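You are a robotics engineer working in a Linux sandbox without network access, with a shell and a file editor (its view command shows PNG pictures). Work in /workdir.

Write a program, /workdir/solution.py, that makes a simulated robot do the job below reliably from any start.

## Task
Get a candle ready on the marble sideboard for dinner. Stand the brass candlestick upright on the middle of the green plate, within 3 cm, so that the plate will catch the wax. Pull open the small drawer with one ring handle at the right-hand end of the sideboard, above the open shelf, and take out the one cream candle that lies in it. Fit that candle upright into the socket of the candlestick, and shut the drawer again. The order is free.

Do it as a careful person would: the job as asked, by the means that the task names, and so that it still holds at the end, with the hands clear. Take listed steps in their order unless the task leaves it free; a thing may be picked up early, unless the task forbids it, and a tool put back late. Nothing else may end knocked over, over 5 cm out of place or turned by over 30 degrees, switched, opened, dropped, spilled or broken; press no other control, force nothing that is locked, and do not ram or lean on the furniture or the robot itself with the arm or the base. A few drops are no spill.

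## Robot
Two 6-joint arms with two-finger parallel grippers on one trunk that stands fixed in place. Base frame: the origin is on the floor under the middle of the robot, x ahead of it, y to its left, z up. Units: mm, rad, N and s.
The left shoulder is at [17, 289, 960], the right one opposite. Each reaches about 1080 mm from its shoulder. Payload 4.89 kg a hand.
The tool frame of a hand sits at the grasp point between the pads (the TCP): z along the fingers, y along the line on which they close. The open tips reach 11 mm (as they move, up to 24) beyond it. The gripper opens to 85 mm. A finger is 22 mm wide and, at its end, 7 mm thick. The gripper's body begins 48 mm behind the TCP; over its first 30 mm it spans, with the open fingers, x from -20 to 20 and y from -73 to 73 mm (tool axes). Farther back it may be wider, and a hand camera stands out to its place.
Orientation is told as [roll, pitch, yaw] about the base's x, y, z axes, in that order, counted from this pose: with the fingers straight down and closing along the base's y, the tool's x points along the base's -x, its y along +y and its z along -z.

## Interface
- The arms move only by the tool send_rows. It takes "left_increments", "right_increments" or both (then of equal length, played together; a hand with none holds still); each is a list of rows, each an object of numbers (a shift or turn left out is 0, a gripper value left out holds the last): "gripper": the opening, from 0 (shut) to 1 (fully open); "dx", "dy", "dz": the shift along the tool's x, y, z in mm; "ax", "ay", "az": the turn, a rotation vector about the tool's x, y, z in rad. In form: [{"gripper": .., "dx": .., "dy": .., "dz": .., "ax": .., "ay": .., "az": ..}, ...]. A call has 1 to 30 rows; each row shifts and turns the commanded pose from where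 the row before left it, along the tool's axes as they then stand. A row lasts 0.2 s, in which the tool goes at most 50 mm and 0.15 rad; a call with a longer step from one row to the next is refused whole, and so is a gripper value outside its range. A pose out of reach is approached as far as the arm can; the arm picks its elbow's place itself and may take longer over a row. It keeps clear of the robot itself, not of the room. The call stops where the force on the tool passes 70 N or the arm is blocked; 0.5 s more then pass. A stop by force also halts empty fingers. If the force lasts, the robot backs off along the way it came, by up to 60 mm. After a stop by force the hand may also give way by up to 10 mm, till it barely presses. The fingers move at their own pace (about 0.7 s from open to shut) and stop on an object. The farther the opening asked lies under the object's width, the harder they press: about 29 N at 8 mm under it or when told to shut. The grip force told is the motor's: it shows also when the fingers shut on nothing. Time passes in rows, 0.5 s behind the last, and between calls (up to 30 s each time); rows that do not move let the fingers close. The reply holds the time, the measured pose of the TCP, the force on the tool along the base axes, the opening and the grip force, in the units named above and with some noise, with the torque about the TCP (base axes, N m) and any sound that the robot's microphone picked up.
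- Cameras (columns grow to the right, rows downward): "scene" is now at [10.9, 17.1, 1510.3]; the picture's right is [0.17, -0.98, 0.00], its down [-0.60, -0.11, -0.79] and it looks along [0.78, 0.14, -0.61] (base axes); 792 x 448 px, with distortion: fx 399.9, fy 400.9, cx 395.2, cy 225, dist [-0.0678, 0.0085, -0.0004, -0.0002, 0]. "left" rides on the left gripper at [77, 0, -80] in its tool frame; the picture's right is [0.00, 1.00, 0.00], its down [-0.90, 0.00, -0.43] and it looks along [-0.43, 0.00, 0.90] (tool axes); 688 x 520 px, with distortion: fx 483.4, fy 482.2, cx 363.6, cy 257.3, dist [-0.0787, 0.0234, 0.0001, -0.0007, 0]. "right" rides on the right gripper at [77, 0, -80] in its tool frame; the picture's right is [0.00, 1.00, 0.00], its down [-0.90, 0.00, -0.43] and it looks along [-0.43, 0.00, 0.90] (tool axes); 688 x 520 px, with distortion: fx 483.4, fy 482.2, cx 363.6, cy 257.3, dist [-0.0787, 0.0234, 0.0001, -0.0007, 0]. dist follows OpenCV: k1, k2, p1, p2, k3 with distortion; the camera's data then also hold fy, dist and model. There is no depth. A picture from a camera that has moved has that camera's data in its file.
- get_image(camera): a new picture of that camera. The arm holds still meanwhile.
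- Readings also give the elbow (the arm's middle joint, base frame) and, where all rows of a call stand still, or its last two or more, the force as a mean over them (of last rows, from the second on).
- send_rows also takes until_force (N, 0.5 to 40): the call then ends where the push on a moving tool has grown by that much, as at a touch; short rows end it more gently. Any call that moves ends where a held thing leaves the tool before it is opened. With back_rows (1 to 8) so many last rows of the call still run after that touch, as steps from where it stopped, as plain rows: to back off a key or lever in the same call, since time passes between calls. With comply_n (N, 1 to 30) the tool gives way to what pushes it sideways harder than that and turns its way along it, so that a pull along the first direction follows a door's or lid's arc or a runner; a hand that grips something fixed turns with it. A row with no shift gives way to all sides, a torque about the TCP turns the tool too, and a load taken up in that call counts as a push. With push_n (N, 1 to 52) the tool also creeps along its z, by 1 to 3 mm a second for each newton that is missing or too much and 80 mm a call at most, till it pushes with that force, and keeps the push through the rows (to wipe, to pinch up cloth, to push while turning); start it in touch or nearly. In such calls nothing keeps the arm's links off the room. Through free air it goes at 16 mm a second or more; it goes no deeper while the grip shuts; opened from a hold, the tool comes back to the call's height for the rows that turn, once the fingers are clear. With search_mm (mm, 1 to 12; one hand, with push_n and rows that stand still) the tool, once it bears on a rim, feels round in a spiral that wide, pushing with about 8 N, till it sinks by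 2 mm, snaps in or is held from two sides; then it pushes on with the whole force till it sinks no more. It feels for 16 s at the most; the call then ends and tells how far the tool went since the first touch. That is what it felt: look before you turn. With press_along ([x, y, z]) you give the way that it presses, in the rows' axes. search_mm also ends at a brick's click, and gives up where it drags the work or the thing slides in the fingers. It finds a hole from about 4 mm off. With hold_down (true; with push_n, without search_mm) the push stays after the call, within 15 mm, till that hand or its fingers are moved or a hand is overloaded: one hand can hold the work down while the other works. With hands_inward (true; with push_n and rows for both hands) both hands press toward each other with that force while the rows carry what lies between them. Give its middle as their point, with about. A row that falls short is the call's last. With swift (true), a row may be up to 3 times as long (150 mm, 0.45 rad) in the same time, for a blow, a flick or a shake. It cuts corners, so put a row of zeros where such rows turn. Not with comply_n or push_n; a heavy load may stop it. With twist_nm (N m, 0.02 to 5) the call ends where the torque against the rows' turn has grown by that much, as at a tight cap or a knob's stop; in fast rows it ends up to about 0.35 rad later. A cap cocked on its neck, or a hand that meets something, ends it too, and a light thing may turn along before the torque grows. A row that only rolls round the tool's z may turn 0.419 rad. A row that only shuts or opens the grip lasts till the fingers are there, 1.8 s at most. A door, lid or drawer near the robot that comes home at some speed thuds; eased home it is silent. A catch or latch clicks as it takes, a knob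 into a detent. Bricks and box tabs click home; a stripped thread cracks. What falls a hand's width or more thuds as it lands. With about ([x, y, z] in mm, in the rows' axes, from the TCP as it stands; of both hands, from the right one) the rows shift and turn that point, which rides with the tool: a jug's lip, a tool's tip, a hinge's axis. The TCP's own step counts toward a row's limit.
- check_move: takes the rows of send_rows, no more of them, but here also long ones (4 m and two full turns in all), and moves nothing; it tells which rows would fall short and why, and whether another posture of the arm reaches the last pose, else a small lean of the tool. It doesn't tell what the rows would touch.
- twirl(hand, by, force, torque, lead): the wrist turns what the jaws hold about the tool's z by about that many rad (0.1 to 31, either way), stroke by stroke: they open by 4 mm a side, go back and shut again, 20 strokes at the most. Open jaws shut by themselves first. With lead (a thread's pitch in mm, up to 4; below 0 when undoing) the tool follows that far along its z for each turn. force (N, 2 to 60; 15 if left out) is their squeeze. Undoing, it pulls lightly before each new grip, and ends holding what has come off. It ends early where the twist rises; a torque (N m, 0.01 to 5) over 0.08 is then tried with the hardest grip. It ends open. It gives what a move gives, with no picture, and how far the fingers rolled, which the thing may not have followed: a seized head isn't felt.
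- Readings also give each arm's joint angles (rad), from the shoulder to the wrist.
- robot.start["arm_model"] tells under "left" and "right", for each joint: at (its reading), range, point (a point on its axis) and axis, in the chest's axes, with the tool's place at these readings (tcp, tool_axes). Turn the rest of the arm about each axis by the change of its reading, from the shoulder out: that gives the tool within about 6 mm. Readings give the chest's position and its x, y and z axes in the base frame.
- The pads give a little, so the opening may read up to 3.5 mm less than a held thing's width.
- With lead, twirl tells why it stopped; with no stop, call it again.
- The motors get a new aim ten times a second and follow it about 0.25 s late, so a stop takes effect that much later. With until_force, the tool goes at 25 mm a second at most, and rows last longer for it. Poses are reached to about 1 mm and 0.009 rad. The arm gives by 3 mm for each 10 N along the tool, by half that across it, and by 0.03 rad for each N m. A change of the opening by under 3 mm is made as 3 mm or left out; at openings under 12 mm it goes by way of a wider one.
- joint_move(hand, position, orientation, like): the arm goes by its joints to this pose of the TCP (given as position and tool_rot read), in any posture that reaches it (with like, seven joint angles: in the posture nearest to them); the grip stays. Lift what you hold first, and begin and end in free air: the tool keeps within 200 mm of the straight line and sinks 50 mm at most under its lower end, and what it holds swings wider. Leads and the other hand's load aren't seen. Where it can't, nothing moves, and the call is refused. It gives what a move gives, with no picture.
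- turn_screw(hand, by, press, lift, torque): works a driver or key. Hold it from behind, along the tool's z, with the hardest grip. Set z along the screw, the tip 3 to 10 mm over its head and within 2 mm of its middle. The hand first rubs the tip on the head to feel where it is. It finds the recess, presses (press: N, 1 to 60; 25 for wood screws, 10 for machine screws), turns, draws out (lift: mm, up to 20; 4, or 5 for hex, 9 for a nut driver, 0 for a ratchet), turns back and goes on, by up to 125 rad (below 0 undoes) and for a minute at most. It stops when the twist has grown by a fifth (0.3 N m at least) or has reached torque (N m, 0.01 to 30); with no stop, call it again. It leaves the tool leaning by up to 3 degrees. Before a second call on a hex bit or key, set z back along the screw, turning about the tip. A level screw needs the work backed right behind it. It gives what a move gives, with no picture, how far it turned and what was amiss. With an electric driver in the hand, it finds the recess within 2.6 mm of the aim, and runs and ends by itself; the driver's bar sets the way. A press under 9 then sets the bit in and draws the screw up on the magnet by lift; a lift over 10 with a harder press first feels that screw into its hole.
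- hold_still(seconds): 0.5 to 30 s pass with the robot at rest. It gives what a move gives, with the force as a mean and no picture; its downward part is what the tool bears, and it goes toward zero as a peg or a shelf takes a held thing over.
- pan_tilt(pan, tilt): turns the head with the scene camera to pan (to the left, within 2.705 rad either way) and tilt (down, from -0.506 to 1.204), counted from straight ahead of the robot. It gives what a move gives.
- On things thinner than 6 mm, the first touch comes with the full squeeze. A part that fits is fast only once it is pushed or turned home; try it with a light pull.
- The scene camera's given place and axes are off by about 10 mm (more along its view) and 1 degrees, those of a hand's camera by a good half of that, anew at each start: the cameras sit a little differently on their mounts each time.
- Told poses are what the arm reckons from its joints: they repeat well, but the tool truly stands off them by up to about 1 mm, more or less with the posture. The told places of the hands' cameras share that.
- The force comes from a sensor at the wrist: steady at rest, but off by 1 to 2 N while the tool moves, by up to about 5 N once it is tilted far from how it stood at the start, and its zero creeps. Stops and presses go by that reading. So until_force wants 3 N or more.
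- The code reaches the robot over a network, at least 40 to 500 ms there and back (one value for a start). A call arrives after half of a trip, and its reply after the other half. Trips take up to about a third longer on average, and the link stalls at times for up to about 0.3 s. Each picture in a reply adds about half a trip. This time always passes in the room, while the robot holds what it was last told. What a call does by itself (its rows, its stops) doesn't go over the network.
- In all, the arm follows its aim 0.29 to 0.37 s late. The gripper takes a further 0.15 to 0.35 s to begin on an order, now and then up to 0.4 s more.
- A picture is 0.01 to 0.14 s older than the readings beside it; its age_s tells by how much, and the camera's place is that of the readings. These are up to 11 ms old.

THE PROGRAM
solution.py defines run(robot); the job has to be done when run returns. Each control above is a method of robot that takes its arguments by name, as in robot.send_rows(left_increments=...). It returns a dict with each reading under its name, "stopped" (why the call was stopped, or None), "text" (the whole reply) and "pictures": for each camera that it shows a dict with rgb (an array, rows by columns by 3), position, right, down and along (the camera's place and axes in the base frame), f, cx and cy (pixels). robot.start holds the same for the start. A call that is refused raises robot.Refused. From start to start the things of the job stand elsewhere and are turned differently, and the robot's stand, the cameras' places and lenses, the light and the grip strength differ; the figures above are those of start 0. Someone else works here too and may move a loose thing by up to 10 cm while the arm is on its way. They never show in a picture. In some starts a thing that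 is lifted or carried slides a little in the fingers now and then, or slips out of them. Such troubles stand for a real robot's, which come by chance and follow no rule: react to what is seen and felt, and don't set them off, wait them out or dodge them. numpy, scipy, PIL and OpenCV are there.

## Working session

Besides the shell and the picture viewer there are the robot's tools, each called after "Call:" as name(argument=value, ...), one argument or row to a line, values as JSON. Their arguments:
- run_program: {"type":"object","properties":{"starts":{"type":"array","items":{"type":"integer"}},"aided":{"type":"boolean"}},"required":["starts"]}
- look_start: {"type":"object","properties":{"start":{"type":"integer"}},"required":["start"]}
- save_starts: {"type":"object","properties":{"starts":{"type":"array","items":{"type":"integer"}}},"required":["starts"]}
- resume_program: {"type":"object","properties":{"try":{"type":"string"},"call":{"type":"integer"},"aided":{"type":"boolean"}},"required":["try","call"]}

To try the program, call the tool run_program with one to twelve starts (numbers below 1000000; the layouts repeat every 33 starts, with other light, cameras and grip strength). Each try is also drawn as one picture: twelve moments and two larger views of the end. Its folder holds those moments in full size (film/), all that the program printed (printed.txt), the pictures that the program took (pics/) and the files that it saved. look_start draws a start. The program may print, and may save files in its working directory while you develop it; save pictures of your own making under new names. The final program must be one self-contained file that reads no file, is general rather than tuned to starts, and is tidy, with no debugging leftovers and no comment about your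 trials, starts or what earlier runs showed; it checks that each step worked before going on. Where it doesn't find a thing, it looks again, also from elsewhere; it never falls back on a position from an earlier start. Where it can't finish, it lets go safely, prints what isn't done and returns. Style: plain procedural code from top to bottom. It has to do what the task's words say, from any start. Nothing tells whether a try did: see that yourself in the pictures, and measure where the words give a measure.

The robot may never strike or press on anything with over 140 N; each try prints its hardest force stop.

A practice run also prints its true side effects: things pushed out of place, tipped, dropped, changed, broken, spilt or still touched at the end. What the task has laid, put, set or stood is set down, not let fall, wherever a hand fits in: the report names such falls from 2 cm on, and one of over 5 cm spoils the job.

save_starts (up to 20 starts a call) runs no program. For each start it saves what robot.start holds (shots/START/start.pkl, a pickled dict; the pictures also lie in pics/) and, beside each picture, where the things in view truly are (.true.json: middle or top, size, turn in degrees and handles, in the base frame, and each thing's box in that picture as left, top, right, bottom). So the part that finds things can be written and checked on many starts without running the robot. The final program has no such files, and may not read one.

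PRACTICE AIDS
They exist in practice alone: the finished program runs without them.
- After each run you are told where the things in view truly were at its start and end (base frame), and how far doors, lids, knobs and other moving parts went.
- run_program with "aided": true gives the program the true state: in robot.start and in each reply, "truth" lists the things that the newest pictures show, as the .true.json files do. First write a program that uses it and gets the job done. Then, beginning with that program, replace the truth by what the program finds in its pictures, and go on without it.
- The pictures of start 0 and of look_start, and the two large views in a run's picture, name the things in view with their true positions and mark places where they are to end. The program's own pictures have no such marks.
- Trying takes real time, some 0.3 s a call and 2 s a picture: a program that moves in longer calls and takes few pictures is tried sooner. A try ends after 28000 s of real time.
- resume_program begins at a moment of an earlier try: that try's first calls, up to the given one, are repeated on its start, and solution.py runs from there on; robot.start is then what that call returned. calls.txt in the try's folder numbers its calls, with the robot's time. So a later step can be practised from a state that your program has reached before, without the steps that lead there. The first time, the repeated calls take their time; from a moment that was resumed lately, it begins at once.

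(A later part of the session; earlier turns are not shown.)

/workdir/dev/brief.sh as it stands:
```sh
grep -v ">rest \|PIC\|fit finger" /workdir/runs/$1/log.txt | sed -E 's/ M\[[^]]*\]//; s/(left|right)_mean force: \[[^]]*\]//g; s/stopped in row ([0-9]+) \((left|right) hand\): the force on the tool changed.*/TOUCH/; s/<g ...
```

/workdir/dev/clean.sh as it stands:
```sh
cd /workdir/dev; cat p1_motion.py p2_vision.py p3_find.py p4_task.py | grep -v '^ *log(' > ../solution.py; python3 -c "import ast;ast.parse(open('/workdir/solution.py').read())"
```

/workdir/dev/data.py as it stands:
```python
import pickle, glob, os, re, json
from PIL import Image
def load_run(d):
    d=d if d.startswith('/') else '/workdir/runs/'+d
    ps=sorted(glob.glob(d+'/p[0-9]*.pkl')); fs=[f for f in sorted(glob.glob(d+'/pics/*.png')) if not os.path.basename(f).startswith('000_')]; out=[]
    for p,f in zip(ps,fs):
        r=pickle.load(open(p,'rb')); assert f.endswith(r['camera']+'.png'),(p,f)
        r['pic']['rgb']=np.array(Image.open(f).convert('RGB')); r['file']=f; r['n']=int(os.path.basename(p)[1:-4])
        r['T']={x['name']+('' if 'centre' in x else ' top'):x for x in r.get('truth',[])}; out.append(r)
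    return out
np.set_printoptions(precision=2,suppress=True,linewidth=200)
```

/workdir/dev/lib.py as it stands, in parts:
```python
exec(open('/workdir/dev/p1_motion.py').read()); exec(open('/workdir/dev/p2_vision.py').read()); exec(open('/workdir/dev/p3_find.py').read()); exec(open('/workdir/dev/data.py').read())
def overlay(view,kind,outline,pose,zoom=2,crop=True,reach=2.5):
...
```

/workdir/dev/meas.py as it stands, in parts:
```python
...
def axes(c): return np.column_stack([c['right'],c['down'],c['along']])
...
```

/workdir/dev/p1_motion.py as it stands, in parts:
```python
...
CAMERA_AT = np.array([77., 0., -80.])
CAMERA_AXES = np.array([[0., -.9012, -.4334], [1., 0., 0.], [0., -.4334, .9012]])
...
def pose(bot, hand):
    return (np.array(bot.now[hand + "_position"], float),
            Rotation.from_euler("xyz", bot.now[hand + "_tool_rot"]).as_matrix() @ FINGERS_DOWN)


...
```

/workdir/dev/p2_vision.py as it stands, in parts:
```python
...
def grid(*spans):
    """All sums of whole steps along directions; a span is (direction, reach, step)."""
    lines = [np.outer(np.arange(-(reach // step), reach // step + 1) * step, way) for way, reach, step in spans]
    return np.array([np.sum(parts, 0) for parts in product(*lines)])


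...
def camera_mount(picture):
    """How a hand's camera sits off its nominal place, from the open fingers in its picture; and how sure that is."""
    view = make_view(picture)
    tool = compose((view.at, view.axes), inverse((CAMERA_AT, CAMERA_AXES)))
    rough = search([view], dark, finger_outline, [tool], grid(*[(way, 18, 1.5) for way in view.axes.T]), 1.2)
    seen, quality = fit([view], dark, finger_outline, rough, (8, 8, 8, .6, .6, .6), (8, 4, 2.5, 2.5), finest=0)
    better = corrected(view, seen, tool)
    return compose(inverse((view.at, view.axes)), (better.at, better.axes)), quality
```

```bash
cd /workdir; python3 dev/summ.py '024_*'; cat > dev/tmount.py <<'E'
exec(open('/workdir/dev/lib.py').read())
from multiprocessing import Pool
def one(d):
    Rs=load_run(d); best={}
    for r in Rs:
        h=r['camera']
        if h=='scene': continue
        if r[h+'_opening']>84 and best.get(h,(0,0))[1]<.93:
            m,q=camera_mount(r['pic'])
            T=pose(Record(now=r),h); off=CAMERA_AXES.T@(T[1].T@(np.array(r['pic']['position'])-T[0])-CAMERA_AT)
            if q>best.get(h,(0,0))[1]: best[h]=(m,q,off)
    return [(os.path.basename(d),h,*m[0],q,off[2]) for h,(m,q,off) in best.items()]
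with Pool(2) as P: R=sum(P.map(one,sorted(glob.glob('/workdir/runs/02*_start*')+glob.glob('/workdir/runs/016_start*'))),[])
A=np.array([r[2:] for r in R]); print(len(A),A.mean(0),A.std(0),A.min(0),A.max(0))
for i in np.argsort(A[:,2])[np.r_[:8,-8:0]]: print(R[i][:2],A[i])
E
python3 dev/tmount.py
```

```text
024_start158 sticks 1 rings 1 candles 1 F (12, '123shut_drawer>move') # cpu 27.63
    slab:98,92 plate:82,100,100,76,90,90 clear_stick:95,48,48,94,76,43,43,91,73,78,91,86,95,97,87,82,83 ring:77,88,91 candle:57,57,99,99,100 butt:90,90,90,90,86,86,86,86 fitted:92
    o[-0.68 -3.3 44.86][0.47 0.53] o[-0.32 -1.51 7.59][ 0.36 -0.04] n0:32 n0:32
024_start160 sticks 1 rings 1 candles 5 F (17, '159shut_drawer>move') # cpu 30.93
    slab:100,84 plate:71,99,100,77,89,91 clear_stick:94,12,0,91,76,12,0,93,84,79,93,91,93,89,84,86,86 ring:83,89,84 candle:54,62,97,98,100,64,62,97,97,100,57,60,99,99,100 butt:92,92,92,92,87,87,87,87 fitted:80
    
     STOP 84 fit_candle>take_candle stopped in row 8 (right hand): the held thing left the tool; the commanded pose is now the measured one
     
     STOP 99 fit_candle>take_candle stopped in row 6 (right hand): the held thing left the tool; the commanded pose is now the measured one
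     o[-15.03 -18.35 39.28][5.84 6.32] o[ 1.72 -1.29 7.39][0.08 0.17] n0:32 n0:32
024_start161 sticks 1 rings 1 candles 3 F (15, '39et_stick_down>lower_stick>rest') # cpu 27.36
    slab:99,84 plate:99,100,79,90,90 clear_stick:96,100,100,89,85,79,91,92,93,95,92,84,88 ring:81,89,86 candle:56,56,99,99,100,57,60,99,99,100 butt:92,92,93,92,87,87,87,87 fitted:60
    # EARLY 29.7 
     STOP 75 fit_candle>take_candle stopped in row 7 (right hand): the held thing left the tool; the commanded pose is now the measured one
     o[-4.62 -6.02 43.13][2.15 2.43] o[-0.76 0.11 7.79][-0.02 -0.12] n0:32 n0:32
024_start162 sticks 1 rings 1 candles 1 F (16, '126shut_drawer>move') # cpu 28.41
    slab:100,98 plate:92,100,100,77,90,90 clear_stick:96,4,0,92,86,88,94,90,87,76,92,89,94,94,94,84,86 ring:77,90,84 candle:53,54,99,99,100 butt:74,75,74,75,87,86,87,86 fitted:85
    o[-3.54 2.09 43.82][0.62 0.34] o[-0.54 1.49 7.87][-0.15 0.02] n0:32 n0:32
024_start163 sticks 1 rings 1 candles 1 F (13, '120shut_drawer>move') # cpu 28.73
    slab:100,100 plate:77,88,72,82,86 clear_stick:97,8,0,93,82,81,89,97,95,95,88,83,82 ring:78,85,88 candle:52,55,99,99,100 butt:55,77,51,52,83,83,47,48 fitted:94
    o[-3.87 0.9 42.51][ 0.87 -0.13] o[-0.23 0.44 9.5 ][-0.24 -0.14] n0:32 n0:32
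024_start164 sticks 1 rings 1 candles 1 F (6, '95le>hold_over_socket>shift>move') # cpu 31.17
    slab:100,100 plate:62,100,100,77,91,91 clear_stick:93,35,10,87,79,12,6,89,87,83,91,96,91,89,94,85,84 ring:83,88,85 candle:53,55,96,97,100 butt:94,94,94,94,95,95,95,95 fitted:60
    o[ 0.29 -3.09 41.45][0.2 0.61] o[-0.21 -0.52 7.87][0.32 0.07] n0:32 n0:32
024_start165 sticks 1 rings 1 candles 1 F (10, '64open_drawer') # cpu 27.47
    slab:100,100 plate:97,98,99,79,87,89 clear_stick:94,92,79,10,0,92,86,82,86,91,89,92,95,81,77 ring:78,86,85 candle:59,63,96,96,100 butt:90,90,90,90,92,92,92,92 fitted:95
    o[-0.32 -0.77 41.25][0.3 1.02] o[ 0.01 -0.08 7.03][0.2 0.12] n0:32 n0:32
024_start166 sticks 1 rings 1 candles 1 F (9, '117shut_drawer>move') # cpu 27.39
    slab:100,98 plate:94,98,77,89,88 clear_stick:95,9,0,91,85,80,89,93,94,89,96,87,80 ring:81,88,88 candle:56,59,97,98,100 butt:93,93,93,93,96,96,96,96 fitted:92
    o[-0.65 -1.94 42.81][0.66 0.57] o[ 0.24 -0.78 8.18][0.15 0.15] n0:32 n0:32
024_start167 sticks 2 rings 1 candles 1 F (8, '58et_stick_down>lower_stick>rest') # cpu 26.32
    slab:100,100 plate:94,100,100,69,90,91 clear_stick:97,12,0,90,85,78,93,86,72,88,83,95,96,83,78,81 ring:81,91,89 candle:56,59,99,99,100 butt:94,93,93,93,83,83,83,83 fitted:100
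    o[-3.79 -1.91 43.18][1.52 0.82] o[-1. 0.44 8.94][0.13 0.15] n0:32 n0:32
024_start168 sticks 1 rings 1 candles 1 F (11, '52open_drawer') # cpu 26.21
    slab:100,89 plate:60,100,77,88,91 clear_stick:90,10,22,91,86,83,90,95,94,93,95,78,82 ring:84,91,88 candle:54,56,98,98,100 butt:91,91,91,91,88,88,88,88 fitted:62
    o[-2.35 -0.5 44.79][0.65 0.32] o[0.8 0.89 7.67][ 0.01 -0.16] n0:32 n0:32
024_start169 sticks 1 rings 1 candles 1 F (12, '112shut_drawer>move') # cpu 24.74
    slab:100,88 plate:94,100,82,92,91 clear_stick:94,10,0,94,88,85,90,96,90,97,90,84,86 ring:78,88,86 candle:56,59,99,99,100 butt:92,92,92,92,92,92,92,92 fitted:67
    o[-3.31 0.72 43.48][ 0.43 -0.25] o[ 0.74 -0.01 8.14][-0.2 0.13] n0:32 n0:32
024_start170 sticks 1 rings 1 candles 1 F (11, '113shut_drawer>move') # cpu 25.99
    slab:100,93 plate:89,100,77,90,90 clear_stick:96,9,0,91,89,77,88,87,95,97,88,81,82 ring:80,91,89 candle:56,62,97,98,100 butt:96,96,96,96,79,79,79,79 fitted:65
    o[-1. -1.2 43.12][1.01 0.33] o[0.49 0.28 7.37][-0.08 -0.04] n0:33 n0:33
144 [ 0.18  0.29 -1.34  0.96  0.25] [3.36 2.92 6.33 0.05 0.82] [ -9.37  -6.01 -13.31   0.77  -1.28] [ 7.91  7.13 14.23  1.    4.19]
('016_start63', 'right') [ -3.74   2.24 -13.31   0.96   0.59]
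('023_start158', 'right') [ -0.81  -0.95 -13.31   0.94   4.15]
('024_start161', 'right') [  0.    -1.01 -13.3    0.98   1.07]
('024_start158', 'right') [ -0.86  -0.97 -13.3    0.94   4.19]
('023_start129', 'left') [ -6.48  -3.88 -13.22   0.95   1.44]
('020_start65', 'left') [  0.75  -1.73 -13.17   0.99   2.32]
('016_start53', 'left') [ -1.21   0.63 -13.08   1.     0.34]
('024_start169', 'right') [ -0.04  -5.53 -12.22   0.94   0.38]
('024_start168', 'right') [-3.85  6.3   8.98  0.94 -0.44]
('016_start61', 'right') [ 1.33 -1.96  9.02  0.99  0.54]
('020_start92', 'left') [ 3.91 -4.66  9.46  0.99 -0.86]
('024_start163', 'left') [ 4.9  -4.13  9.58  0.97 -0.3 ]
('020_start92', 'right') [ 0.64 -1.56 10.85  0.95 -0.17]
('016_start59', 'right') [ 1.41 -2.49 11.34  0.99  0.55]
('020_start93', 'right') [-1.28 -1.28 11.81  0.77 -0.06]
('023_start124', 'right') [-6.03  2.03 14.23  0.94 -0.18]
```

```bash
cd /workdir; sh dev/brief.sh 024_start167 230 | sed -n 14,62p; grep -h -i -o "sound[^\"]*" runs/024_*/log.txt | sort | uniq -c; grep -l -i "thud" runs/024_*/log.txt
```

```text
14 stand_stick>park>travel t28 r [342.4, -421.4, 1116.3] F[0.2, 0.0, 0.5] op85.2/0.1  
15 stand_stick>find>views_of>travel t34 l [868.7, 282.2, 1137.7] F[0.0, 0.4, 0.0] op85.2/0.2  
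   # fit clear_stick 0.9 [1038.54  289.72  928.82] err 
18 stand_stick>park>travel t41 l [343.5, 421.8, 1116.0] F[0.6, 0.5, -0.7] op85.2/0.0  
19 stand_stick>take_stick>travel t46 l [918.3, 288.6, 1066.9] F[0.5, 0.3, -0.5] op85.2/0.0  
   # fit clear_stick 0.85 [1038.84  289.09  929.42] err 
22 stand_stick>take_stick>move t49 l [983.4, 288.1, 1040.7] F[0.8, 0.4, -0.6] op85.2/0.1  
   # fit clear_stick 0.78 [1039.3   289.33  929.72] err 
25 stand_stick>take_stick>move t54 l [1040.2, 288.0, 1017.9] F[1.0, 1.0, -0.7] op85.2/0.0 {'until_force': 6} 
27 stand_stick>take_stick>set_fingers t57 l [1040.2, 288.5, 1018.1] F[1.3, 2.3, 0.0] op25.6/33.4   
28 stand_stick>carry_stick>move t59 l [1040.0, 288.2, 1074.3] F[1.2, 1.7, -6.8] op25.6/33.9  
29 stand_stick>carry_stick>move t63 l [880.0, 3.1, 1074.0] F[1.6, 0.5, -7.5] op25.6/33.9  
30 stand_stick>carry_stick>set_stick_down>lower_stick>move t64 l [880.1, 3.4, 1073.8] F[1.1, 0.3, -7.1] op25.6/33.6   
32 stand_stick>carry_stick>set_stick_down>lower_stick>move t68 l [880.0, 3.5, 1018.2] F[0.7, 0.6, -4.9] op25.6/33.9 {'until_force': 4} TOUCH
34 stand_stick>carry_stick>back_away>set_fingers t72 l [880.2, 3.4, 1018.8] F[0.9, 0.4, -1.6] op85.2/0.0   
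35 stand_stick>carry_stick>back_away t74 l [766.4, 44.1, 1066.6] F[1.7, 0.4, -1.7] op85.2/0.1  
36 stand_stick>park>travel t79 l [342.4, 420.8, 1118.3] F[0.2, 0.5, -0.7] op85.2/0.1  
37 stand_stick>find>views_of>travel t83 r [826.1, -232.3, 1185.2] F[-0.6, 0.7, 0.4] op85.2/0.0  
   # fit plate 1.0 [ 952.83 -200.88  930.47] err 
   # fit clear_stick 0.93 [881.21   4.74 928.68] err 
42 stand_stick>park>travel t91 r [342.6, -422.0, 1116.0] F[0.4, 0.2, -0.1] op85.2/0.0  
43 stand_stick>take_stick>travel t96 r [768.0, -36.5, 1066.3] F[-2.5, 2.8, -0.4] op85.2/0.1  
   # fit clear_stick 0.86 [879.58   3.21 930.24] err 
46 stand_stick>take_stick>move t100 r [828.7, -16.9, 1040.8] F[-2.1, 2.5, -0.6] op85.2/0.0  
   # fit clear_stick 0.72 [879.43   3.05 930.35] err 
49 stand_stick>take_stick>move t105 r [880.8, 2.3, 1017.9] F[-2.8, 2.8, -0.1] op85.2/0.1 {'until_force': 6} 
51 stand_stick>take_stick>set_fingers t107 r [880.7, 2.5, 1018.1] F[-2.6, 3.9, 0.2] op25.2/33.2   
52 stand_stick>carry_stick>move t109 r [881.4, 2.2, 1073.5] F[-2.0, 2.6, -6.5] op25.2/33.9  
53 stand_stick>carry_stick>move t112 r [954.3, -202.9, 1073.3] F[-2.5, 3.4, -6.9] op25.2/33.9  
54 stand_stick>carry_stick>views_of>travel t118 l [824.9, -73.6, 1134.8] F[0.3, 0.5, -0.5] op85.2/0.1  
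   # fit plate 0.69 [ 951.88 -201.43  928.85] err 
57 stand_stick>carry_stick>set_stick_down>lower_stick>move t121 r [953.6, -202.0, 1074.0] F[-2.1, 3.2, -6.5] op25.2/33.6   
59 stand_stick>carry_stick>set_stick_down>lower_stick>move t125 r [953.7, -202.1, 1024.4] F[-3.1, 3.1, -3.8] op25.2/33.9 {'until_force': 4} TOUCH
61 stand_stick>carry_stick>back_away>set_fingers t128 r [953.8, -202.1, 1024.4] F[-2.2, 3.0, -0.7] op85.2/0.0   
62 stand_stick>carry_stick>back_away t130 r [834.2, -215.5, 1073.6] F[-2.3, 3.1, -0.5] op85.2/0.1  
63 stand_stick>park>travel t134 r [342.1, -420.3, 1118.4] F[0.5, 0.1, 0.3] op85.2/0.1  
64 stand_stick>find>views_of>travel t139 r [825.5, -231.9, 1186.7] F[-1.0, 0.2, 0.3] op85.2/0.0  
   # fit plate 0.9 [ 952.54 -201.03  930.87] err 
   # fit clear_stick 0.88 [ 953.46 -202.07  936.86] err 
69 stand_stick>park>travel t149 l [341.3, 420.3, 1116.5] F[0.0, 0.8, -0.5] op85.2/0.1  
70 stand_stick>park>travel t153 r [342.7, -421.1, 1118.6] F[0.4, 0.2, 0.1] op85.2/0.0  
71 open_drawer>look_at_ring>travel t157 r [728.9, -195.3, 863.0] F[-2.3, 2.8, -0.4] op85.2/0.0  
   # fit ring 0.91 [ 802.91 -195.57  832.54] err 
74 open_drawer t161 r [788.8, -195.1, 838.7] F[-2.7, 2.7, -0.4] op75.2/0.0  
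75 open_drawer>set_fingers t162 r [788.8, -195.4, 838.9] F[-2.2, 2.1, -0.1] op55.6/33.6   
76 open_drawer t164 r [765.1, -195.3, 856.8] F[-1.5, 4.4, -3.0] op55.6/34.1  
77 open_drawer t170 r [388.5, -195.0, 866.0] F[4.1, 1.5, 2.3] op55.6/33.6  
78 open_drawer>set_fingers t172 r [387.8, -195.1, 865.5] F[-0.6, 0.4, 0.5] op75.2/0.0   
79 open_drawer>shift>move t174 r [388.9, -194.6, 1025.2] F[-0.4, 0.5, -1.0] op75.2/0.0  
```

View /workdir/runs/024_start167/film.png

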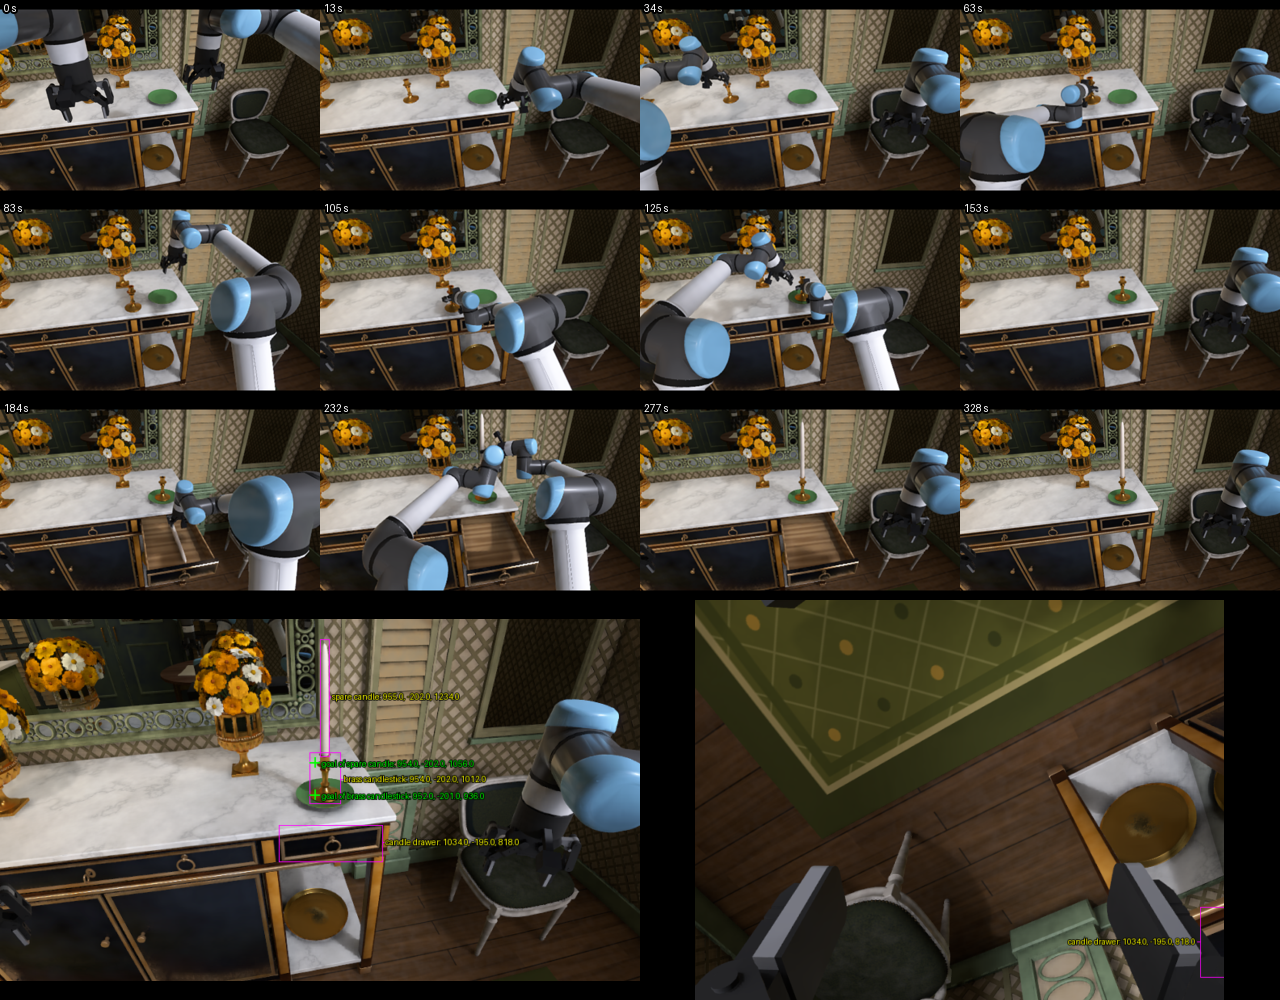

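```bash
cd /workdir; python3 - <<'E'
p='dev/p2_vision.py'; s=open(p).read()
old="grid(*[(way, 18, 1.5) for way in view.axes.T]), 1.2)"
new="grid(*zip(view.axes.T, (15, 15, 24), (1.5, 1.5, 1.5))), 1.2)"
assert old in s; s=s.replace(old,new)
open(p,'w').write(s)
E
python3 dev/tmount.py; sh dev/clean.sh; wc solution.py; grep -n "log(\|open(\|pickle\|truth\|start [0-9]\|trial\|TODO" solution.py; awk 'length>130' solution.py
```

```text
144 [ 0.18  0.29 -1.34  0.96  0.25] [3.36 2.92 6.33 0.05 0.82] [ -9.37  -6.01 -13.31   0.77  -1.28] [ 7.91  7.13 14.23  1.    4.19]
('016_start63', 'right') [ -3.74   2.24 -13.31   0.96   0.59]
('023_start158', 'right') [ -0.81  -0.95 -13.31   0.94   4.15]
('024_start161', 'right') [  0.    -1.01 -13.3    0.98   1.07]
('024_start158', 'right') [ -0.86  -0.97 -13.3    0.94   4.19]
('023_start129', 'left') [ -6.48  -3.88 -13.22   0.95   1.44]
('020_start65', 'left') [  0.75  -1.73 -13.17   0.99   2.32]
('016_start53', 'left') [ -1.21   0.63 -13.08   1.     0.34]
('024_start169', 'right') [ -0.04  -5.53 -12.22   0.94   0.38]
('024_start168', 'right') [-3.85  6.3   8.98  0.94 -0.44]
('016_start61', 'right') [ 1.33 -1.96  9.02  0.99  0.54]
('020_start92', 'left') [ 3.91 -4.66  9.46  0.99 -0.86]
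('024_start163', 'left') [ 4.9  -4.13  9.58  0.97 -0.3 ]
('020_start92', 'right') [ 0.64 -1.56 10.85  0.95 -0.17]
('016_start59', 'right') [ 1.41 -2.49 11.34  0.99  0.55]
('020_start93', 'right') [-1.28 -1.28 11.81  0.77 -0.06]
('023_start124', 'right') [-6.03  2.03 14.23  0.94 -0.18]
 1332  8324 61418 solution.py
411:    return np.log(np.maximum(2 * rgb[..., 2] - rgb[..., 0], 0) + 50)
415:    return np.log(rgb.mean(-1) + 25)
```

Call:
run_program(
  starts=[171,172,173,174,175,176,177,178,179,180,181,182],
)

```text
start 171: the program ran to its end; ended at 282 s after 125 calls; force stops 0; side effects: none; picture: runs/025_start171/film.png
truly, at the start (base frame, mm): candle drawer middle [934.0, -145.0, 818.0], slid to 0.0 (shut 0.0, open 400.0); brass candlestick middle [768.0, 483.0, 1006.0], turned 127.0 degrees; side plate top [798.0, -21.0, 936.0], turned -18.0 degrees; candlestick socket top [768.0, 483.0, 1050.0], turned 127.0 degrees
truly, at the end (base frame, mm): candle drawer middle [934.0, -145.0, 818.0], slid to -0.0 (shut 0.0, open 400.0); brass candlestick middle [798.0, -21.0, 1012.0], turned 90.0 degrees; side plate top [798.0, -21.0, 936.0], turned -18.0 degrees; spare candle middle [797.0, -22.0, 1234.0], turned 134.0 degrees; candlestick socket top [798.0, -21.0, 1056.0], turned 90.0 degrees
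truly, parts that move: candle drawer slides from 0 (shut) to 400 (open) mm: 0 at the start, 0 to 383.1 on the way, -0 at the end; candle drawer ring turns from 0 (shut) to 120 (open) degrees: 0 at the start, 0 to 76.6 on the way, 1.6 at the end; drawer key turns from 0 (shut) to 90 (open) degrees: -0 at the start, -0 to -0 on the way, -0 at the end; silver drawer ring turns from 0 (shut) to 120 (open) degrees: 0 at the start, 0 to 0 on the way, 0 at the end; silver drawer slides from 0 (shut) to 400 (open) mm: 0 at the start, 0 to 0 on the way, 0 at the end
The candle stands ready on the plate and the drawer is shut.

start 172: the program ran to its end; ended at 281 s after 128 calls; force stops 0; side effects: none; picture: runs/025_start172/film.png
truly, at the start (base frame, mm): candle drawer middle [984.0, -195.0, 818.0], slid to 0.0 (shut 0.0, open 400.0); brass candlestick middle [869.0, 360.0, 1006.0], turned 24.0 degrees; side plate top [843.0, -91.0, 936.0], turned 154.0 degrees; candlestick socket top [869.0, 360.0, 1050.0], turned 24.0 degrees
truly, at the end (base frame, mm): candle drawer middle [984.0, -195.0, 818.0], slid to -0.0 (shut 0.0, open 400.0); brass candlestick middle [844.0, -90.0, 1012.0], turned -5.0 degrees; side plate top [843.0, -91.0, 936.0], turned 154.0 degrees; spare candle middle [844.0, -90.0, 1234.0], turned 128.0 degrees; candlestick socket top [844.0, -90.0, 1056.0], turned -5.0 degrees
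truly, parts that move: candle drawer slides from 0 (shut) to 400 (open) mm: 0 at the start, 0 to 382.7 on the way, -0 at the end; candle drawer ring turns from 0 (shut) to 120 (open) degrees: 0 at the start, 0 to 76.7 on the way, 1.6 at the end; silver drawer ring turns from 0 (shut) to 120 (open) degrees: 0 at the start, 0 to 0 on the way, 0 at the end; drawer key turns from 0 (shut) to 90 (open) degrees: -0 at the start, -0 to -0 on the way, -0 at the end; silver drawer slides from 0 (shut) to 400 (open) mm: 0 at the start, 0 to 0 on the way, 0 at the end
The candle stands ready on the plate and the drawer is shut.

start 173: the program ran to its end; ended at 296 s after 126 calls; force stops 0; side effects: none; picture: runs/025_start173/film.png
truly, at the start (base frame, mm): candle drawer middle [984.0, -195.0, 818.0], slid to 0.0 (shut 0.0, open 400.0); brass candlestick middle [936.0, 338.0, 1006.0], turned 173.0 degrees; side plate top [830.0, -46.0, 936.0], turned -170.0 degrees; candlestick socket top [936.0, 338.0, 1050.0], turned 173.0 degrees
truly, at the end (base frame, mm): candle drawer middle [984.0, -195.0, 818.0], slid to -0.0 (shut 0.0, open 400.0); brass candlestick middle [825.0, -47.0, 1012.0], turned 159.0 degrees; side plate top [830.0, -46.0, 936.0], turned -170.0 degrees; spare candle middle [824.0, -47.0, 1234.0], turned 131.0 degrees; candlestick socket top [825.0, -47.0, 1056.0], turned 159.0 degrees
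truly, parts that move: candle drawer slides from 0 (shut) to 400 (open) mm: 0 at the start, 0 to 383.5 on the way, -0 at the end; candle drawer ring turns from 0 (shut) to 120 (open) degrees: 0 at the start, 0 to 78.5 on the way, 1.6 at the end; silver drawer ring turns from 0 (shut) to 120 (open) degrees: 0 at the start, 0 to 0 on the way, 0 at the end; drawer key turns from 0 (shut) to 90 (open) degrees: -0 at the start, -0 to -0 on the way, -0 at the end; silver drawer slides from 0 (shut) to 400 (open) mm: 0 at the start, 0 to 0 on the way, 0 at the end
The candle stands ready on the plate and the drawer is shut.

start 174: the program ran to its end; ended at 307 s after 139 calls; force stops 0; side effects: none; picture: runs/025_start174/film.png
truly, at the start (base frame, mm): candle drawer middle [984.0, -145.0, 818.0], slid to 0.0 (shut 0.0, open 400.0); brass candlestick middle [878.0, 168.0, 1006.0], turned 62.0 degrees; side plate top [909.0, -73.0, 936.0], turned 79.0 degrees
truly, at the end (base frame, mm): candle drawer middle [984.0, -145.0, 818.0], slid to -0.0 (shut 0.0, open 400.0); brass candlestick middle [910.0, -73.0, 1012.0], turned 41.0 degrees; side plate top [909.0, -73.0, 936.0], turned 79.0 degrees; spare candle middle [910.0, -73.0, 1234.0], turned 127.0 degrees; candlestick socket top [910.0, -73.0, 1056.0], turned 41.0 degrees
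truly, parts that move: candle drawer slides from 0 (shut) to 400 (open) mm: 0 at the start, 0 to 381.6 on the way, -0 at the end; candle drawer ring turns from 0 (shut) to 120 (open) degrees: 0 at the start, 0 to 79.3 on the way, 1.6 at the end; silver drawer ring turns from 0 (shut) to 120 (open) degrees: 0 at the start, 0 to 0 on the way, 0 at the end
The candle stands ready on the plate and the drawer is shut.

start 175: the program ran to its end; ended at 290 s after 120 calls; force stops 0; side effects: none; picture: runs/025_start175/film.png
truly, at the start (base frame, mm): candle drawer middle [984.0, -195.0, 818.0], slid to 0.0 (shut 0.0, open 400.0); brass candlestick middle [872.0, 295.0, 1006.0], turned -18.0 degrees; side plate top [898.0, 11.0, 936.0], turned 16.0 degrees; candlestick socket top [872.0, 295.0, 1050.0], turned -18.0 degrees
truly, at the end (base frame, mm): candle drawer middle [984.0, -195.0, 818.0], slid to -0.0 (shut 0.0, open 400.0); brass candlestick middle [899.0, 11.0, 1012.0], turned -35.0 degrees; side plate top [898.0, 11.0, 936.0], turned 16.0 degrees; spare candle middle [900.0, 11.0, 1234.0], turned 132.0 degrees; candlestick socket top [899.0, 11.0, 1056.0], turned -35.0 degrees
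truly, parts that move: candle drawer slides from 0 (shut) to 400 (open) mm: 0 at the start, 0 to 383.6 on the way, -0 at the end; candle drawer ring turns from 0 (shut) to 120 (open) degrees: 0 at the start, 0 to 80.7 on the way, 1.5 at the end; silver drawer ring turns from 0 (shut) to 120 (open) degrees: 0 at the start, 0 to 0 on the way, 0 at the end; drawer key turns from 0 (shut) to 90 (open) degrees: -0 at the start, -0 to -0 on the way, -0 at the end; silver drawer slides from 0 (shut) to 400 (open) mm: 0 at the start, 0 to 0 on the way, 0 at the end
The candle stands ready on the plate and the drawer is shut.

start 176: the program ran to its end; ended at 360 s after 131 calls; force stops 0; side effects: none; picture: runs/025_start176/film.png
truly, at the start (base frame, mm): candle drawer middle [934.0, -145.0, 818.0], slid to 0.0 (shut 0.0, open 400.0); brass candlestick middle [772.0, 231.0, 1006.0], turned 101.0 degrees; side plate top [895.0, 25.0, 936.0], turned 177.0 degrees; candlestick socket top [772.0, 231.0, 1050.0], turned 101.0 degrees
truly, at the end (base frame, mm): candle drawer middle [934.0, -145.0, 818.0], slid to -0.0 (shut 0.0, open 400.0); brass candlestick middle [897.0, 24.0, 1012.0], turned 83.0 degrees; side plate top [895.0, 25.0, 936.0], turned 177.0 degrees; spare candle middle [897.0, 23.0, 1234.0], turned 133.0 degrees; candlestick socket top [897.0, 24.0, 1056.0], turned 83.0 degrees
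truly, parts that move: candle drawer slides from 0 (shut) to 400 (open) mm: 0 at the start, 0 to 386.3 on the way, -0 at the end; candle drawer ring turns from 0 (shut) to 120 (open) degrees: 0 at the start, 0 to 76.4 on the way, 1.5 at the end; silver drawer ring turns from 0 (shut) to 120 (open) degrees: 0 at the start, 0 to 0 on the way, 0 at the end; drawer key turns from 0 (shut) to 90 (open) degrees: -0 at the start, -0 to -0 on the way, -0 at the end
The candle stands ready on the plate and the drawer is shut.

start 177: the program ran to its end; ended at 299 s after 143 calls; force stops 0; side effects: none; picture: runs/025_start177/film.png
truly, at the start (base frame, mm): candle drawer middle [984.0, -245.0, 818.0], slid to 0.0 (shut 0.0, open 400.0); brass candlestick middle [929.0, 294.0, 1006.0], turned -179.0 degrees; side plate top [918.0, -8.0, 936.0], turned 86.0 degrees
truly, at the end (base frame, mm): candle drawer middle [984.0, -245.0, 818.0], slid to -0.0 (shut 0.0, open 400.0); brass candlestick middle [920.0, -8.0, 1012.0], turned 163.0 degrees; side plate top [918.0, -8.0, 936.0], turned 86.0 degrees; spare candle middle [920.0, -7.0, 1234.0], turned 131.0 degrees; candlestick socket top [920.0, -8.0, 1056.0], turned 163.0 degrees
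truly, parts that move: candle drawer slides from 0 (shut) to 400 (open) mm: 0 at the start, 0 to 384.5 on the way, -0 at the end; candle drawer ring turns from 0 (shut) to 120 (open) degrees: 0 at the start, 0 to 77.7 on the way, 1.5 at the end; silver drawer ring turns from 0 (shut) to 120 (open) degrees: 0 at the start, 0 to 0 on the way, 0 at the end; drawer key turns from 0 (shut) to 90 (open) degrees: -0 at the start, -0 to -0 on the way, -0 at the end; silver drawer slides from 0 (shut) to 400 (open) mm: 0 at the start, 0 to 0 on the way, 0 at the end
The candle stands ready on the plate and the drawer is shut.

start 178: the program ran to its end; ended at 282 s after 132 calls; force stops 0; side effects: none; picture: runs/025_start178/film.png
truly, at the start (base frame, mm): candle drawer middle [1034.0, -145.0, 818.0], slid to 0.0 (shut 0.0, open 400.0); brass candlestick middle [1012.0, 251.0, 1006.0], turned 1.0 degrees; side plate top [964.0, -59.0, 936.0], turned -128.0 degrees; candlestick socket top [1012.0, 251.0, 1050.0], turned 1.0 degrees
truly, at the end (base frame, mm): candle drawer middle [1034.0, -145.0, 818.0], slid to -0.0 (shut 0.0, open 400.0); brass candlestick middle [959.0, -60.0, 1012.0], turned -18.0 degrees; side plate top [964.0, -59.0, 936.0], turned -128.0 degrees; spare candle middle [958.0, -60.0, 1234.0], turned 126.0 degrees; candlestick socket top [959.0, -60.0, 1056.0], turned -18.0 degrees
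truly, parts that move: candle drawer slides from 0 (shut) to 400 (open) mm: 0 at the start, 0 to 382.7 on the way, -0 at the end; candle drawer ring turns from 0 (shut) to 120 (open) degrees: 0 at the start, 0 to 78.4 on the way, 1.4 at the end; silver drawer ring turns from 0 (shut) to 120 (open) degrees: 0 at the start, 0 to 0 on the way, 0 at the end
The candle stands ready on the plate and the drawer is shut.

start 179: the program ran to its end; ended at 306 s after 135 calls; force stops 0; side effects: none; picture: runs/025_start179/film.png
truly, at the start (base frame, mm): candle drawer middle [934.0, -195.0, 818.0], slid to 0.0 (shut 0.0, open 400.0); brass candlestick middle [934.0, 183.0, 1006.0], turned 82.0 degrees; side plate top [907.0, -33.0, 936.0], turned -88.0 degrees
truly, at the end (base frame, mm): candle drawer middle [934.0, -195.0, 818.0], slid to -0.0 (shut 0.0, open 400.0); brass candlestick middle [909.0, -31.0, 1012.0], turned 60.0 degrees; side plate top [907.0, -33.0, 936.0], turned -88.0 degrees; spare candle middle [909.0, -32.0, 1234.0], turned 130.0 degrees; candlestick socket top [909.0, -31.0, 1056.0], turned 60.0 degrees
truly, parts that move: candle drawer slides from 0 (shut) to 400 (open) mm: 0 at the start, 0 to 383.8 on the way, -0 at the end; candle drawer ring turns from 0 (shut) to 120 (open) degrees: 0 at the start, 0 to 80.5 on the way, 1.4 at the end; silver drawer ring turns from 0 (shut) to 120 (open) degrees: 0 at the start, 0 to 0 on the way, 0 at the end
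The candle stands ready on the plate and the drawer is shut.

start 180: the program ran to its end; ended at 272 s after 124 calls; force stops 0; side effects: none; picture: runs/025_start180/film.png
truly, at the start (base frame, mm): candle drawer middle [833.0, 629.0, 818.0], slid to 0.0 (shut 0.0, open 400.0); brass candlestick middle [415.0, 809.0, 1006.0], turned 3.0 degrees; side plate top [746.0, 630.0, 936.0], turned -98.0 degrees; candlestick socket top [415.0, 809.0, 1050.0], turned 3.0 degrees
truly, at the end (base frame, mm): candle drawer middle [833.0, 629.0, 818.0], slid to -0.0 (shut 0.0, open 400.0); brass candlestick middle [747.0, 630.0, 1012.0], turned -38.0 degrees; side plate top [746.0, 630.0, 936.0], turned -98.0 degrees; spare candle middle [748.0, 630.0, 1234.0], turned 62.0 degrees; candlestick socket top [747.0, 630.0, 1056.0], turned -38.0 degrees; candle drawer ring middle [669.0, 464.0, 833.0], turned to 1.7 degrees (shut 0.0, open 120.0)
truly, parts that move: candle drawer slides from 0 (shut) to 400 (open) mm: 0 at the start, 0 to 383 on the way, -0 at the end; candle drawer ring turns from 0 (shut) to 120 (open) degrees: 0 at the start, 0 to 81.8 on the way, 1.7 at the end; silver drawer ring turns from 0 (shut) to 120 (open) degrees: 0 at the start, 0 to 0 on the way, 0 at the end; drawer key turns from 0 (shut) to 90 (open) degrees: -0 at the start, -0 to -0 on the way, -0 at the end; silver drawer slides from 0 (shut) to 400 (open) mm: 0 at the start, 0 to 0 on the way, 0 at the end
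The candle stands ready on the plate and the drawer is shut.

start 181: the program ran to its end; ended at 316 s after 145 calls; force stops 0; side effects: none; picture: runs/025_start181/film.png
truly, at the start (base frame, mm): candle drawer middle [763.0, 558.0, 818.0], slid to 0.0 (shut 0.0, open 400.0); brass candlestick middle [412.0, 848.0, 1006.0], turned -1.0 degrees; side plate top [589.0, 612.0, 936.0], turned 116.0 degrees; candlestick socket top [412.0, 848.0, 1050.0], turned -1.0 degrees
truly, at the end (base frame, mm): candle drawer middle [763.0, 558.0, 818.0], slid to -0.0 (shut 0.0, open 400.0); brass candlestick middle [591.0, 613.0, 1012.0], turned -65.0 degrees; side plate top [589.0, 612.0, 936.0], turned 116.0 degrees; spare candle middle [591.0, 614.0, 1234.0], turned 76.0 degrees; candlestick socket top [591.0, 613.0, 1056.0], turned -65.0 degrees; side plate middle [589.0, 612.0, 940.0], turned 116.0 degrees; candle drawer ring middle [598.0, 393.0, 833.0], turned to 1.5 degrees (shut 0.0, open 120.0); silver drawer ring middle [274.0, 719.0, 832.0], turned to 0.0 degrees (shut 0.0, open 120.0)
truly, parts that move: candle drawer slides from 0 (shut) to 400 (open) mm: 0 at the start, 0 to 383.4 on the way, -0 at the end; candle drawer ring turns from 0 (shut) to 120 (open) degrees: 0 at the start, 0 to 80.1 on the way, 1.5 at the end; silver drawer ring turns from 0 (shut) to 120 (open) degrees: 0 at the start, 0 to 0 on the way, 0 at the end; drawer key turns from 0 (shut) to 90 (open) degrees: -0 at the start, -0 to -0 on the way, -0 at the end; silver drawer slides from 0 (shut) to 400 (open) mm: 0 at the start, 0 to 0 on the way, 0 at the end
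The candle stands ready on the plate and the drawer is shut.

start 182: the program ran to its end; ended at 276 s after 128 calls; force stops 0; side effects: none; picture: runs/025_start182/film.png
truly, at the start (base frame, mm): candle drawer middle [984.0, -195.0, 818.0], slid to 0.0 (shut 0.0, open 400.0); brass candlestick middle [953.0, 255.0, 1006.0], turned -39.0 degrees; side plate top [904.0, -35.0, 936.0], turned -87.0 degrees
truly, at the end (base frame, mm): candle drawer middle [984.0, -195.0, 818.0], slid to -0.0 (shut 0.0, open 400.0); brass candlestick middle [906.0, -35.0, 1012.0], turned -57.0 degrees; side plate top [904.0, -35.0, 936.0], turned -87.0 degrees; spare candle middle [907.0, -35.0, 1234.0], turned 130.0 degrees; candlestick socket top [906.0, -35.0, 1056.0], turned -57.0 degrees
truly, parts that move: candle drawer slides from 0 (shut) to 400 (open) mm: 0 at the start, 0 to 382.4 on the way, -0 at the end; candle drawer ring turns from 0 (shut) to 120 (open) degrees: 0 at the start, 0 to 83.1 on the way, 1.6 at the end; silver drawer ring turns from 0 (shut) to 120 (open) degrees: 0 at the start, 0 to 0 on the way, 0 at the end; drawer key turns from 0 (shut) to 90 (open) degrees: -0 at the start, -0 to -0 on the way, -0 at the end
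The candle stands ready on the plate and the drawer is shut.
```

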